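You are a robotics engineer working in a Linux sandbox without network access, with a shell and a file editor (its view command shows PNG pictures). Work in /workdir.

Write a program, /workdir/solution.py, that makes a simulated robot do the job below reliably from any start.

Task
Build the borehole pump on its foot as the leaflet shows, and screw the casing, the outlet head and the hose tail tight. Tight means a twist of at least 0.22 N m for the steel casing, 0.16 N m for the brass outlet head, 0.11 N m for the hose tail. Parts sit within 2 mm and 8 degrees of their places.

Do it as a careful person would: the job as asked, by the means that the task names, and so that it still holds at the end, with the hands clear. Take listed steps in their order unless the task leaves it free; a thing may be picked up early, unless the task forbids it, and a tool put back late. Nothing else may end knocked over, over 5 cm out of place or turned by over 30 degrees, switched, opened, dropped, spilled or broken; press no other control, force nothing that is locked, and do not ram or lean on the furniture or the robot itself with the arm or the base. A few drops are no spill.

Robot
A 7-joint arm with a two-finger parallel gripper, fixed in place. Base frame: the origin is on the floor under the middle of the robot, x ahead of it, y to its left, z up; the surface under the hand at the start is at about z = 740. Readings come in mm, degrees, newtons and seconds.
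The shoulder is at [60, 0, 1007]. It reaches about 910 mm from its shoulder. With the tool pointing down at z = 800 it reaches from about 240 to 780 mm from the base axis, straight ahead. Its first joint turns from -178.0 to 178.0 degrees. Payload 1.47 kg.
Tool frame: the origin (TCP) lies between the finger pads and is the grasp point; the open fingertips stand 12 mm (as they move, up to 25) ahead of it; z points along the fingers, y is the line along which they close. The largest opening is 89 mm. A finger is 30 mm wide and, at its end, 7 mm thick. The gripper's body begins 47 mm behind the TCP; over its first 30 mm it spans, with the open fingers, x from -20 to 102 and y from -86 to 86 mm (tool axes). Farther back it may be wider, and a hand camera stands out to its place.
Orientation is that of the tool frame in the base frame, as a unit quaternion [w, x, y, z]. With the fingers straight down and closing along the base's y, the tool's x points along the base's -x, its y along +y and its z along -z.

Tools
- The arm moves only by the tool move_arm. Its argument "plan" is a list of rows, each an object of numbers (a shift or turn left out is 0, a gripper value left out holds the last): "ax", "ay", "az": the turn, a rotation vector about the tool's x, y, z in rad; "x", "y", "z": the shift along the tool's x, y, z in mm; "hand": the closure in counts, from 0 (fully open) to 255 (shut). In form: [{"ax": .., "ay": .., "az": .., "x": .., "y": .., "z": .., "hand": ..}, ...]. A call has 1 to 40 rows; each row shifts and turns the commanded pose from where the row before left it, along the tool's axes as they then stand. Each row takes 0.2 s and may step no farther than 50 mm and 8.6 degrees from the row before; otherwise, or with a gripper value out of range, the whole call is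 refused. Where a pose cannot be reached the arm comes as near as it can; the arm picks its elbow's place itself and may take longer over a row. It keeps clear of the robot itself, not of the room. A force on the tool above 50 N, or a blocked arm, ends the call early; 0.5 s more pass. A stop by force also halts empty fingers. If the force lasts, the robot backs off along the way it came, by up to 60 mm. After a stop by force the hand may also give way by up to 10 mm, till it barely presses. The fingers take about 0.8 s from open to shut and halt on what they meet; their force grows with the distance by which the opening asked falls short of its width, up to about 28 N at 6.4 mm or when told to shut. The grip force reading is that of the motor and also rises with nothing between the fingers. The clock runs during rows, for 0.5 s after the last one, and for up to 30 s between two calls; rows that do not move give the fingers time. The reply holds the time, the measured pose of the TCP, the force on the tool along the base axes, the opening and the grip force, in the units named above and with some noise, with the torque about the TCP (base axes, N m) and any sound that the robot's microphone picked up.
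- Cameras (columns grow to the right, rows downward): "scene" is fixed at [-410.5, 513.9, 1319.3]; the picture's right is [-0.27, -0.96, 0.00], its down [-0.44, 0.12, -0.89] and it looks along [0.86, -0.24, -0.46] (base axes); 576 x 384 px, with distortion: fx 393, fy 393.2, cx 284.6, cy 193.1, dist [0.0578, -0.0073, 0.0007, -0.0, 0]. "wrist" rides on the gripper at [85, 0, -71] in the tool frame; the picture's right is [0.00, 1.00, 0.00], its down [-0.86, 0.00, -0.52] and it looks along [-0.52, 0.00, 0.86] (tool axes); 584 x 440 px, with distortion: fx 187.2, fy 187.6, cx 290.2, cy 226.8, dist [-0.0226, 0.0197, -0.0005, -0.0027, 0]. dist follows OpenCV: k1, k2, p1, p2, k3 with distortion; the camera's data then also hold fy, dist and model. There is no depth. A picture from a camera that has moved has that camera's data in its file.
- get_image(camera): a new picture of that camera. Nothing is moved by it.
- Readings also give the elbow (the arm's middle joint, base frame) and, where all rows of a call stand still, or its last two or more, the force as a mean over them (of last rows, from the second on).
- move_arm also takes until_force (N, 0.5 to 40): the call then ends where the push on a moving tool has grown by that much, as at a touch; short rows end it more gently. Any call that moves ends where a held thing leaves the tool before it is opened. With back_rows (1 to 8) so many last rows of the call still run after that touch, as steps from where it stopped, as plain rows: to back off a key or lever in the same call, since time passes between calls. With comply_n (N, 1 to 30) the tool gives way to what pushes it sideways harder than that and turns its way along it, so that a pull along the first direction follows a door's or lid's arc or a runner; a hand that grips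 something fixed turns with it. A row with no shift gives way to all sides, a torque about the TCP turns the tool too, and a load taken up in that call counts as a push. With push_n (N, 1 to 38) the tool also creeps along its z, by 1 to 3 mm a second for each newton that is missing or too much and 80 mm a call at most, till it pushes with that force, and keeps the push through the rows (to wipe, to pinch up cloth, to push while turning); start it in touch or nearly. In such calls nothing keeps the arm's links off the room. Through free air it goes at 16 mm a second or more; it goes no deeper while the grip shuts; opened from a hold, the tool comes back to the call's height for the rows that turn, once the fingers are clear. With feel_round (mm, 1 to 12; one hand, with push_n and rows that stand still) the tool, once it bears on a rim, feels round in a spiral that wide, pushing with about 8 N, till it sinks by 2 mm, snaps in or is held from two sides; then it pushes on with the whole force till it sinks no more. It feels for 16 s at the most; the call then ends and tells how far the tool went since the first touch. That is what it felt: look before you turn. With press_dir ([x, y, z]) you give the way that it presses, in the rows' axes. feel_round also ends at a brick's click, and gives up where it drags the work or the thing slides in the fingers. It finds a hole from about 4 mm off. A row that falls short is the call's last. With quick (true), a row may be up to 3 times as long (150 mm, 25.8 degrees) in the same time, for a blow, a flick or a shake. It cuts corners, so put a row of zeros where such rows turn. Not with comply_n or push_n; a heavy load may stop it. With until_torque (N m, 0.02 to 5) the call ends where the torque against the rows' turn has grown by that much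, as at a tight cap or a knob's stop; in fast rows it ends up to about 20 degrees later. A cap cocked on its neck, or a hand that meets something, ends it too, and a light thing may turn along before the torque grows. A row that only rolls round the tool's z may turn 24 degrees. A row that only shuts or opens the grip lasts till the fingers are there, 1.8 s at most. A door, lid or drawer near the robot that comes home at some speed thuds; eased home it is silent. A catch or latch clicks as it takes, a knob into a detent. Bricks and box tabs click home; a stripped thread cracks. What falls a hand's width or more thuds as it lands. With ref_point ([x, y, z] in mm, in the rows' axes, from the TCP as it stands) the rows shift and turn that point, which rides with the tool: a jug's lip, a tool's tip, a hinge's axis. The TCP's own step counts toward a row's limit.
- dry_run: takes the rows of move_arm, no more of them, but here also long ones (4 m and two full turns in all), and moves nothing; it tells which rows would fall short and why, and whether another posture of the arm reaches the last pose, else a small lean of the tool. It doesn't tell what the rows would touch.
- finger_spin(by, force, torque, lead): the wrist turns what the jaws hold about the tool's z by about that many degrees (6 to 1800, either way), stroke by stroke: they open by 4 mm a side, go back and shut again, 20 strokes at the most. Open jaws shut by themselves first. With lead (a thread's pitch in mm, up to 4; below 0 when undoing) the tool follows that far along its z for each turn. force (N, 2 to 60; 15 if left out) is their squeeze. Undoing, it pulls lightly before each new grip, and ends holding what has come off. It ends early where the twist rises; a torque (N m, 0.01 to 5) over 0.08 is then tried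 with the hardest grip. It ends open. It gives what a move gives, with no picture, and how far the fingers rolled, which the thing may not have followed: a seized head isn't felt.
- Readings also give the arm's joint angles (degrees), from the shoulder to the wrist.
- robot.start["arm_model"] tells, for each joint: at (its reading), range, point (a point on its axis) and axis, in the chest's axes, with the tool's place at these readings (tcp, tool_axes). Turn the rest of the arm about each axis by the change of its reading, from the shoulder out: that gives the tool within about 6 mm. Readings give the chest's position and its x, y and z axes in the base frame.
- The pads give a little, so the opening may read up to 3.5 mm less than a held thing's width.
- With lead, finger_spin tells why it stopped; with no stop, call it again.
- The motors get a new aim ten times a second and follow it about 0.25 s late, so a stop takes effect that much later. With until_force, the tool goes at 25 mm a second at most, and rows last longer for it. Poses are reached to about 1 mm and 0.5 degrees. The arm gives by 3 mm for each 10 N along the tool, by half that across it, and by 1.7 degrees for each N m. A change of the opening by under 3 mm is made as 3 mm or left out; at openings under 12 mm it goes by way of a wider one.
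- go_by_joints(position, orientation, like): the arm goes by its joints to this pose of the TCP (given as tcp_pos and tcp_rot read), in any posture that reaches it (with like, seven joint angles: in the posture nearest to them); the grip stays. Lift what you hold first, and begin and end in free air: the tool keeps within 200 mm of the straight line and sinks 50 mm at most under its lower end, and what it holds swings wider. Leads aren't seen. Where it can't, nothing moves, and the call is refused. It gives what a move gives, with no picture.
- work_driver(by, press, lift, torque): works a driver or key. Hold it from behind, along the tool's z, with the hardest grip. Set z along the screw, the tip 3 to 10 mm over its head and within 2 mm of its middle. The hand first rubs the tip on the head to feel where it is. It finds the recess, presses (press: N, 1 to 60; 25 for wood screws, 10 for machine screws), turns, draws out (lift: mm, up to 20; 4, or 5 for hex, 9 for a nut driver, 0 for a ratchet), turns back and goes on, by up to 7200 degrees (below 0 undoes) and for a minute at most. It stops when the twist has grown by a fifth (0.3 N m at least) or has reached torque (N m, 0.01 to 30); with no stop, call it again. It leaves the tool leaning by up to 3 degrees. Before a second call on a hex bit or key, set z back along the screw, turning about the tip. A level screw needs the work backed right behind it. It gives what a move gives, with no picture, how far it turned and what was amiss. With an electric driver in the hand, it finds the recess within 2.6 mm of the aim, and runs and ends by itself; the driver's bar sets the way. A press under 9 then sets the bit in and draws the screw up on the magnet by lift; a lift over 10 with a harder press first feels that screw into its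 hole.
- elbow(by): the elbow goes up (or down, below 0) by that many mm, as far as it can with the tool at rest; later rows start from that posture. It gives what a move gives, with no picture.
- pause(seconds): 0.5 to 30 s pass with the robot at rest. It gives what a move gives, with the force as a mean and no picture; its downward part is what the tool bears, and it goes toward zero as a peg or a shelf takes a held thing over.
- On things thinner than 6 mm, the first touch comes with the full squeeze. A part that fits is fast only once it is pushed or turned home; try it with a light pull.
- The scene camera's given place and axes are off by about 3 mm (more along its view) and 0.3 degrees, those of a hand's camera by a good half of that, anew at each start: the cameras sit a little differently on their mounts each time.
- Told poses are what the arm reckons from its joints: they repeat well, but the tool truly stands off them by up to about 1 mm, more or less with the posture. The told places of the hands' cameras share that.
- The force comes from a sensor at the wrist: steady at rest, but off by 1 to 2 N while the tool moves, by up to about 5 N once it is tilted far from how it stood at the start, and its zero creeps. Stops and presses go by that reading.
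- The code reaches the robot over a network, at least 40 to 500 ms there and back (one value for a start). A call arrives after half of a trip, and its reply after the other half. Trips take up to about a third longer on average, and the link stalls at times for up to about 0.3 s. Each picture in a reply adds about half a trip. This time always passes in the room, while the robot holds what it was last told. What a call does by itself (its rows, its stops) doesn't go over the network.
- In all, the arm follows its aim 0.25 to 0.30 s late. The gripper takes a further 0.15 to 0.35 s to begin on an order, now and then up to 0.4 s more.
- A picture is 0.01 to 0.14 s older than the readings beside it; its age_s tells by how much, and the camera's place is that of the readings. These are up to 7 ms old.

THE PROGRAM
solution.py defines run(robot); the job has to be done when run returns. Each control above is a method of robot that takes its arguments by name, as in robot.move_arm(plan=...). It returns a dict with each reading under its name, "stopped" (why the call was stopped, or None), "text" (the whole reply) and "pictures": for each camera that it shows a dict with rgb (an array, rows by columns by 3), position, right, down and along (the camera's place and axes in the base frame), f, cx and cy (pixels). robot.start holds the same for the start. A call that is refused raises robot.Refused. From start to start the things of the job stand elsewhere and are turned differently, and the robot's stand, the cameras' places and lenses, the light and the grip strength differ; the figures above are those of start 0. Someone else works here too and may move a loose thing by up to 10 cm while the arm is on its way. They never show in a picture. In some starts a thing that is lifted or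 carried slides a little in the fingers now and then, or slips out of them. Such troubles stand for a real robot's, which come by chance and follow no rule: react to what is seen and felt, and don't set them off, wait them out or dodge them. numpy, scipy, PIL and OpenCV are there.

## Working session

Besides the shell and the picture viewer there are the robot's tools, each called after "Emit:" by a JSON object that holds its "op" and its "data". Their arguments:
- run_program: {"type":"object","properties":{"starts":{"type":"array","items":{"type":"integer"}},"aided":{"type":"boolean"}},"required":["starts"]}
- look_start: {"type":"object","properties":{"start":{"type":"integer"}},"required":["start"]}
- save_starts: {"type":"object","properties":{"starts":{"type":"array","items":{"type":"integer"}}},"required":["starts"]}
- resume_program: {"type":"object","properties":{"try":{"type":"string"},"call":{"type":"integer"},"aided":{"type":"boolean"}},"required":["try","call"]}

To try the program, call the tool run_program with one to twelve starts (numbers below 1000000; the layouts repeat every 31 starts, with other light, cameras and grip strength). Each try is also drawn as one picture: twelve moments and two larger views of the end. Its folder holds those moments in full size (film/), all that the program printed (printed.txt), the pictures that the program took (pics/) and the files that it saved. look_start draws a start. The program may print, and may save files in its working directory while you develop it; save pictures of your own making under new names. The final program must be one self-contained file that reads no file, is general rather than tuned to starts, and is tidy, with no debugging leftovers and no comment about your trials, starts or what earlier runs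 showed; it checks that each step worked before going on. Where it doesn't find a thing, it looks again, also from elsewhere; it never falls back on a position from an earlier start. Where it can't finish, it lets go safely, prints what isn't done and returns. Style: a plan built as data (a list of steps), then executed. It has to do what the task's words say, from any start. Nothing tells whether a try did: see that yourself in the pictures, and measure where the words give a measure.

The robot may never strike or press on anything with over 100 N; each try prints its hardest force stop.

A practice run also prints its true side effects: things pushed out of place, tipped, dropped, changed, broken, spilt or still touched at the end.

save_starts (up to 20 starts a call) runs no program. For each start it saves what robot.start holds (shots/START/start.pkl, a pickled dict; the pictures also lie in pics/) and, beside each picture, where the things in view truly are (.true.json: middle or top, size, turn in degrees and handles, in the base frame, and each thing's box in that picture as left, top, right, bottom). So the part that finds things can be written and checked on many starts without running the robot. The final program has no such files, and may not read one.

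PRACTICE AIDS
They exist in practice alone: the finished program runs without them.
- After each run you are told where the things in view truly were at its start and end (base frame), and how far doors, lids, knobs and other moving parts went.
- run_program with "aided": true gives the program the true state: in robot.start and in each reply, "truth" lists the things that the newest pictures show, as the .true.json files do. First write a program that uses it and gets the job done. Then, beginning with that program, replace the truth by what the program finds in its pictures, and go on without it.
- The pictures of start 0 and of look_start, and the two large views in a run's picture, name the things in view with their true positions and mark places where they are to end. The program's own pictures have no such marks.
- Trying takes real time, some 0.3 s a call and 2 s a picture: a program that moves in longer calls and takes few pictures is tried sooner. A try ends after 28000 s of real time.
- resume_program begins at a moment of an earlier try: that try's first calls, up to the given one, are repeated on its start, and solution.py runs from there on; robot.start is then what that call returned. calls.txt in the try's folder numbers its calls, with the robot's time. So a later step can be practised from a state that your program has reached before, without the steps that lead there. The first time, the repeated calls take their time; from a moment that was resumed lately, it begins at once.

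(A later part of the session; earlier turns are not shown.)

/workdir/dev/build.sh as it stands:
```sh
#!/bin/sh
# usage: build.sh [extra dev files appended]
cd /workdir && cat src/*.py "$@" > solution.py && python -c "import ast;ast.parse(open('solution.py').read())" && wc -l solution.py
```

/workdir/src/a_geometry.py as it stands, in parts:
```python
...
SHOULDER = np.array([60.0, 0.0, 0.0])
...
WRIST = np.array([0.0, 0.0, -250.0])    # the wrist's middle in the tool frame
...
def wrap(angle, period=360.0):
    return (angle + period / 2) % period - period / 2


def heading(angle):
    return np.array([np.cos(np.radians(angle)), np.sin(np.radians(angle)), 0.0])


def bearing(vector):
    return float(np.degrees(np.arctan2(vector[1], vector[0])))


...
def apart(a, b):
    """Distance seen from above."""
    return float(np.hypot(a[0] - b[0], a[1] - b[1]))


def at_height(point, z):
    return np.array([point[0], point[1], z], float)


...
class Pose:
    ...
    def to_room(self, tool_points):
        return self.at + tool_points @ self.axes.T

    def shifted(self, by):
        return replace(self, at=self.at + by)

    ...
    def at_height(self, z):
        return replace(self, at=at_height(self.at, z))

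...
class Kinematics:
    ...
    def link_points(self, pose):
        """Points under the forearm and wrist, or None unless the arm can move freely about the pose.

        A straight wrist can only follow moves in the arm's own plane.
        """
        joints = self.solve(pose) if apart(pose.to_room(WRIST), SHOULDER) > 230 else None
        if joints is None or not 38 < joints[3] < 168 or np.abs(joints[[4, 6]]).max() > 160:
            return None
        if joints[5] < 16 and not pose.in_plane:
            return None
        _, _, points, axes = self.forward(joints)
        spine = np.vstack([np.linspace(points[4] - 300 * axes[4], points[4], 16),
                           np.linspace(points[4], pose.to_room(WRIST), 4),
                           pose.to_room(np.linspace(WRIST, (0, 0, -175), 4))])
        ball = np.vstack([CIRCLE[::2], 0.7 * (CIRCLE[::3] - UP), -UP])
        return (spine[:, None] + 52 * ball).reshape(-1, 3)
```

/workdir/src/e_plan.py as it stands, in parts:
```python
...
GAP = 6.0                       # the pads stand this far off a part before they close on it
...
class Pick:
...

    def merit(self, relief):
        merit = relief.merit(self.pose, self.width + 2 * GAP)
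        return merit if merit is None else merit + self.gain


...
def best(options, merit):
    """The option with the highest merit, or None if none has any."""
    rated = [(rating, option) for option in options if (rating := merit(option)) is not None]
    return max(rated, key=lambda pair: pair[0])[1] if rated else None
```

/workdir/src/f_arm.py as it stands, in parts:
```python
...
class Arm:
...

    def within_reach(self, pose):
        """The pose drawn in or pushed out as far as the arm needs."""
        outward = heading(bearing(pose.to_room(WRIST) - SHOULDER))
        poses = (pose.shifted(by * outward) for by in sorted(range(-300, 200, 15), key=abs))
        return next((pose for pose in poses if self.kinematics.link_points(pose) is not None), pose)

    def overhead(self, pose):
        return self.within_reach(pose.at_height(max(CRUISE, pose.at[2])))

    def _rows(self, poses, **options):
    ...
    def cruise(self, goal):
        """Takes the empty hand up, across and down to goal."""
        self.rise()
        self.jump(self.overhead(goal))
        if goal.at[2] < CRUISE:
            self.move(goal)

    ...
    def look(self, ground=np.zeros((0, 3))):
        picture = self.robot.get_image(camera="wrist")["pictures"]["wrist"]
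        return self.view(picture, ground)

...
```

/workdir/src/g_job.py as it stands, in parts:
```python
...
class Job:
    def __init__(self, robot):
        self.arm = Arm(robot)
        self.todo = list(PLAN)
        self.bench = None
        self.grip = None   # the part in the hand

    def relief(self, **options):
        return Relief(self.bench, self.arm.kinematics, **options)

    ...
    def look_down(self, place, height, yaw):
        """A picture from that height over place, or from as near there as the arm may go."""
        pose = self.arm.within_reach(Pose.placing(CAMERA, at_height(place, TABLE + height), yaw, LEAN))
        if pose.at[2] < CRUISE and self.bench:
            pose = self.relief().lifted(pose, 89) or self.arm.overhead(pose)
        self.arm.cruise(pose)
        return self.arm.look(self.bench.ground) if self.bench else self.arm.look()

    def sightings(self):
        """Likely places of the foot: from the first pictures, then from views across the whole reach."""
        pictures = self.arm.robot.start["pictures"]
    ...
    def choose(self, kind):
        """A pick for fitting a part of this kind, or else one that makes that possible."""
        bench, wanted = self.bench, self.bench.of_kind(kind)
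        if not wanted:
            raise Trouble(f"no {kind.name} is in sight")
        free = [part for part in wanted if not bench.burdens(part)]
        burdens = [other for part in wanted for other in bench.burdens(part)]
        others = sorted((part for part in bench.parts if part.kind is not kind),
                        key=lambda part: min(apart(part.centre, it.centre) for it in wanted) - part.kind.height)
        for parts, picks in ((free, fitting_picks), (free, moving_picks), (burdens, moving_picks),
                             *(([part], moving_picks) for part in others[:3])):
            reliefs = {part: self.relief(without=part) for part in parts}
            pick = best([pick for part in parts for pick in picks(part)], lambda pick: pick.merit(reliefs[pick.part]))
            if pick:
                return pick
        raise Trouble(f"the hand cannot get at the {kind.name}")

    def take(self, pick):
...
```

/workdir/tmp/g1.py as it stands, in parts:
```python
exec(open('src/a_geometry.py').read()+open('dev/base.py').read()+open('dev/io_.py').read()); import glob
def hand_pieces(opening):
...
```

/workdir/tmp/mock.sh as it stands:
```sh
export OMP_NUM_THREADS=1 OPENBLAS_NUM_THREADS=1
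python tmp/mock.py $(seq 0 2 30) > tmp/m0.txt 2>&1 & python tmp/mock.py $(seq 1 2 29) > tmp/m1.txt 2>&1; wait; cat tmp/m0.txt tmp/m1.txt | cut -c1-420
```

View /workdir/tmp/a.png

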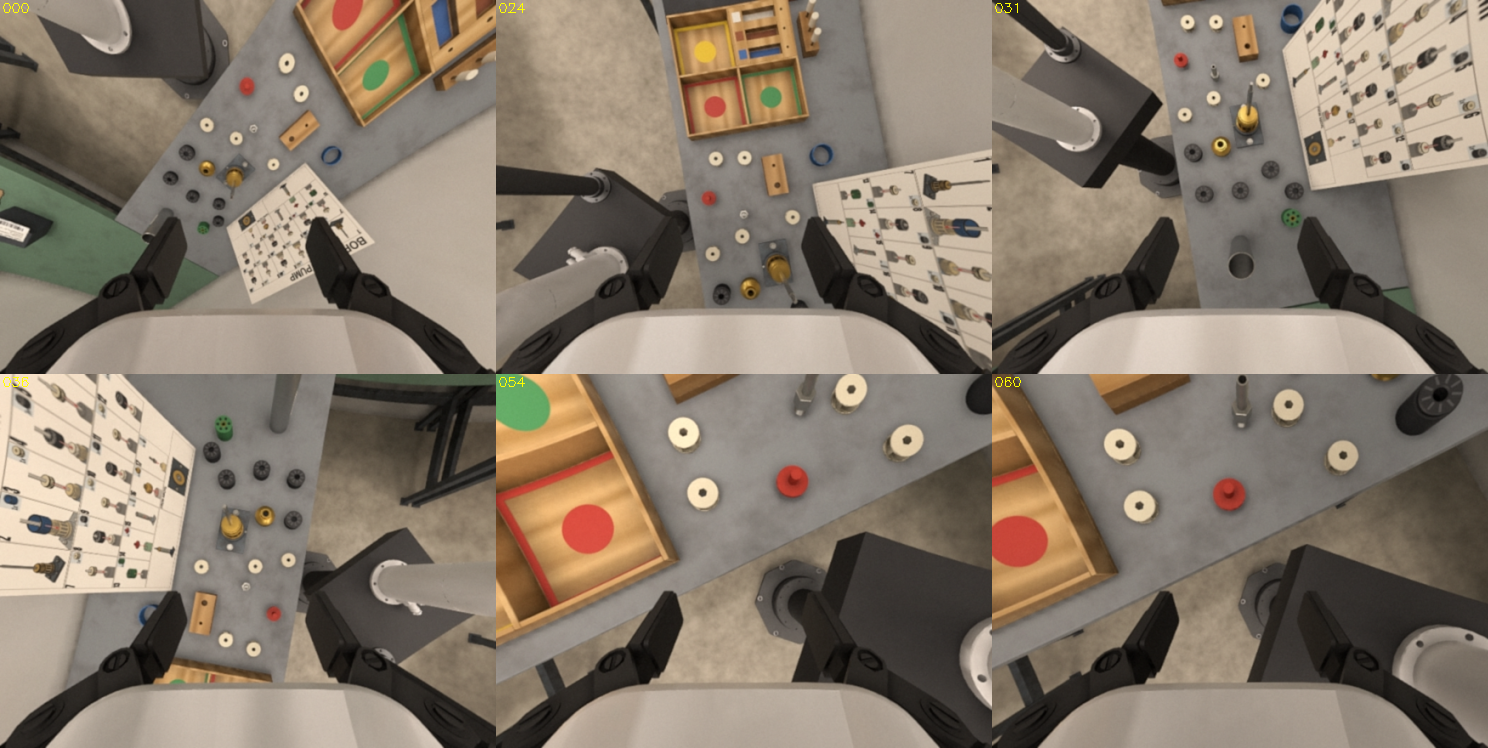

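View /workdir/runs/024_start0/film.png

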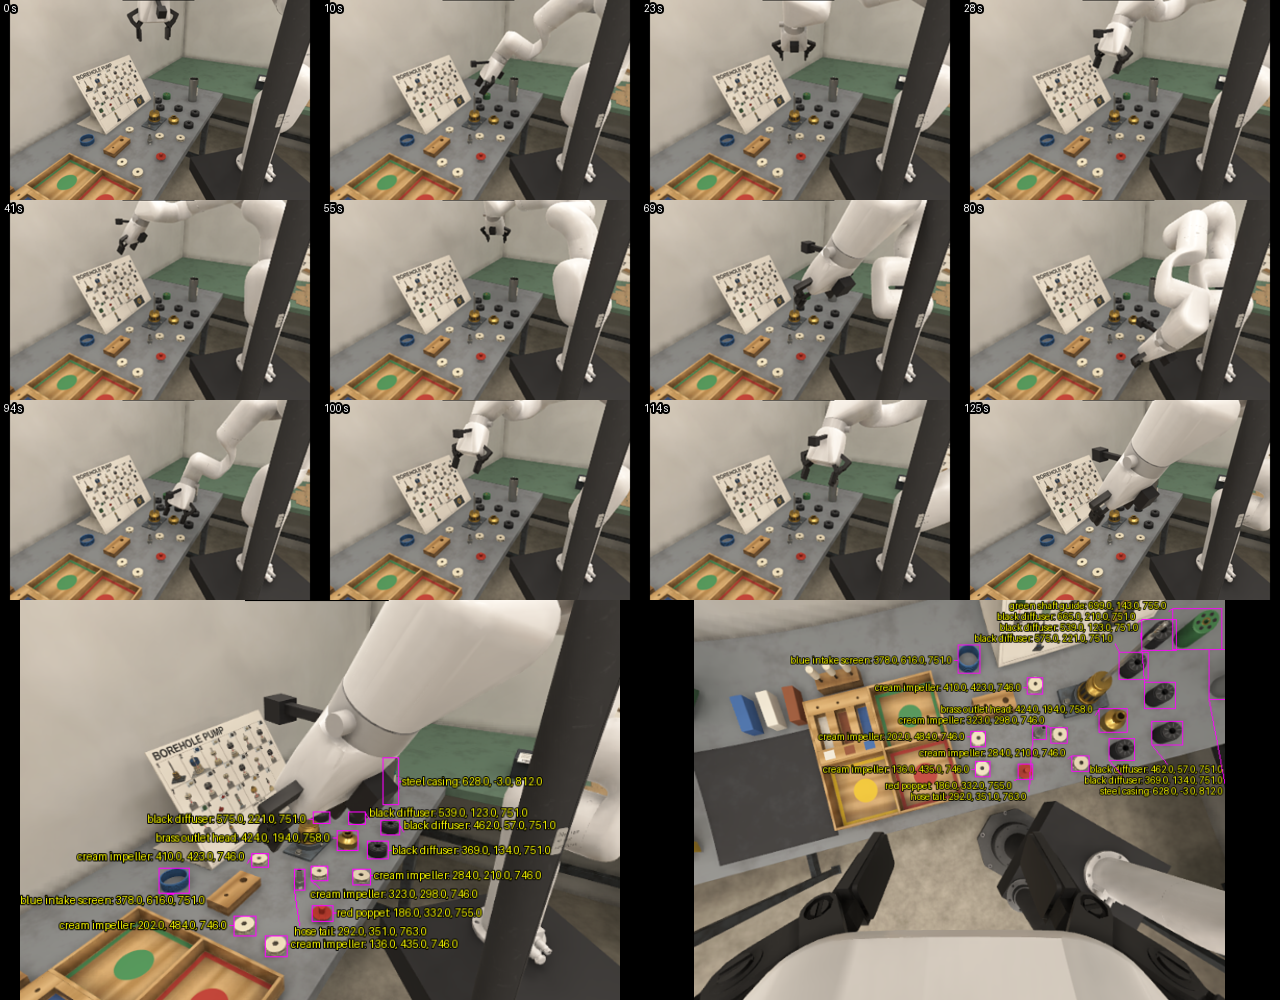

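```bash
cd /workdir
python - <<'EOF'
p='src/a_geometry.py'; s=open(p).read()
s=s.replace('''        if joints is None or not 38 < joints[3] < 168 or np.abs(joints[[4, 6]]).max() > 160:
''','''        if joints is None or not 38 < joints[3] < 168 or np.any(np.abs(joints[[0, 4, 6]]) > (98, 160, 160)):
''')
open(p,'w').write(s)
p='src/f_arm.py'; s=open(p).read()
old=s[s.index('    def within_reach'):s.index('    def overhead')]
s=s.replace(old,'''    def within_reach(self, pose):
        """The pose drawn in, pushed out or moved off the robot's back as far as the arm needs."""
        wrist = pose.to_room(WRIST) - SHOULDER
        out, forward = np.hypot(*wrist[:2]), np.clip(bearing(wrist), -95, 95)
        poses = (pose.shifted((out + by) * heading(forward) - at_height(wrist, 0))
                 for by in sorted(range(-300, 200, 15), key=abs))
        return next((pose for pose in poses if self.kinematics.link_points(pose) is not None), pose)

''')
open(p,'w').write(s)
p='src/g_job.py'; s=open(p).read()
s=s.replace('''        self.arm.cruise(pose)
        return self.arm.look(self.bench''','''        try:
            self.arm.cruise(pose)
        except Trouble as trouble:
            print(f"Looking from where the arm has got to: {trouble}")
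        return self.arm.look(self.bench''')
s=s.replace('''        self.grip = None   # the part in the hand
''','''        self.grip = None   # the part in the hand
        self.tried = []    # the poses at which parts were to be taken, so that a second try differs from the first
''')
s=s.replace('''            pick = best([pick for part in parts for pick in picks(part)], lambda pick: pick.merit(reliefs[pick.part]))
            if pick:
''','''            pick = best([pick for part in parts for pick in picks(part)],
                        lambda pick: pick.merit(reliefs[pick.part], self.tried))
            if pick:
                self.tried.append(pick.pose)
''')
open(p,'w').write(s)
p='src/e_plan.py'; s=open(p).read()
s=s.replace('''    def merit(self, relief):
        merit = relief.merit(self.pose, self.width + 2 * GAP)
        return merit if merit is None else merit + self.gain
''','''    def merit(self, relief, tried):
        merit = relief.merit(self.pose, self.width + 2 * GAP)
        repeats = sum(apart(pose.at, self.pose.at) < 15 and abs(wrap(pose.yaw - self.pose.yaw)) < 25 for pose in tried)
        return merit if merit is None else merit + self.gain - 6 * repeats
''')
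open(p,'w').write(s)
EOF
dev/build.sh dev/trace.py
```

```text
1507 solution.py
```

Emit:
{"op": "run_program", "data": {"starts": [0], "aided": true}}

```text
start 0: the program ran to its end; ended at 365 s after 184 calls; force stops 2, the hardest at 50 N; side effects: none; picture: runs/025_start0/film.png
truly, at the start (base frame, mm): blue intake screen middle [378.0, 616.0, 751.0], turned -134.0 degrees; cream impeller middle [202.0, 484.0, 746.0], turned 101.0 degrees; black diffuser middle [575.0, 221.0, 751.0], turned -35.0 degrees; cream impeller middle [284.0, 210.0, 746.0], turned 122.0 degrees; black diffuser middle [462.0, 57.0, 751.0], turned -15.0 degrees; cream impeller middle [136.0, 435.0, 746.0], turned -141.0 degrees; black diffuser middle [369.0, 134.0, 751.0], turned 161.0 degrees; cream impeller middle [323.0, 298.0, 746.0], turned 22.0 degrees; black diffuser middle [539.0, 123.0, 751.0], turned -67.0 degrees; cream impeller middle [410.0, 423.0, 746.0], turned -60.0 degrees; black diffuser middle [665.0, 210.0, 751.0], turned -48.0 degrees; green shaft guide middle [699.0, 143.0, 755.0], turned 118.0 degrees; red poppet middle [186.0, 332.0, 755.0], turned 1.0 degrees; steel casing middle [628.0, -3.0, 812.0], turned -3.0 degrees; brass outlet head middle [424.0, 194.0, 758.0], turned -146.0 degrees; hose tail middle [292.0, 351.0, 763.0], turned 134.0 degrees
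truly, at the end (base frame, mm): blue intake screen middle [531.0, -9.0, 751.0], turned 171.0 degrees; cream impeller middle [202.0, 484.0, 746.0], turned 101.0 degrees; black diffuser middle [575.0, 221.0, 751.0], turned -35.0 degrees; cream impeller middle [284.0, 210.0, 746.0], turned 122.0 degrees; black diffuser middle [462.0, 57.0, 751.0], turned -15.0 degrees; cream impeller middle [136.0, 435.0, 746.0], turned -141.0 degrees; black diffuser middle [369.0, 134.0, 751.0], turned 161.0 degrees; cream impeller middle [323.0, 298.0, 746.0], turned 22.0 degrees; black diffuser middle [539.0, 123.0, 751.0], turned -67.0 degrees; cream impeller middle [410.0, 423.0, 746.0], turned -60.0 degrees; black diffuser middle [665.0, 210.0, 751.0], turned -48.0 degrees; green shaft guide middle [699.0, 143.0, 755.0], turned 118.0 degrees; red poppet middle [186.0, 332.0, 755.0], turned 1.0 degrees; steel casing middle [628.0, -3.0, 812.0], turned -3.0 degrees; brass outlet head middle [424.0, 194.0, 758.0], turned -146.0 degrees; hose tail middle [292.0, 351.0, 763.0], turned 134.0 degrees
Trouble with the intake screen: stopped in row 3: the force on the tool passed its limit at 50 N (the readings are from after the stop); the commanded pose is now the measured one
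Trouble with the intake screen: the fingers did not close on the intake screen
Trouble with the intake screen: the fingers did not close on the intake screen
Trouble with the intake screen: the fingers did not close on the intake screen
Trouble with the intake screen: the fingers did not close on the intake screen
Trouble with the intake screen: the fingers did not close on the intake screen
Stopped: the intake screen could not be fitted. Not fitted: intake screen, impeller, diffuser, impeller, diffuser, impeller, diffuser, impeller, diffuser, impeller, diffuser, shaft guide, poppet, casing, outlet head, hose tail.
calls 184 real 153 s
```

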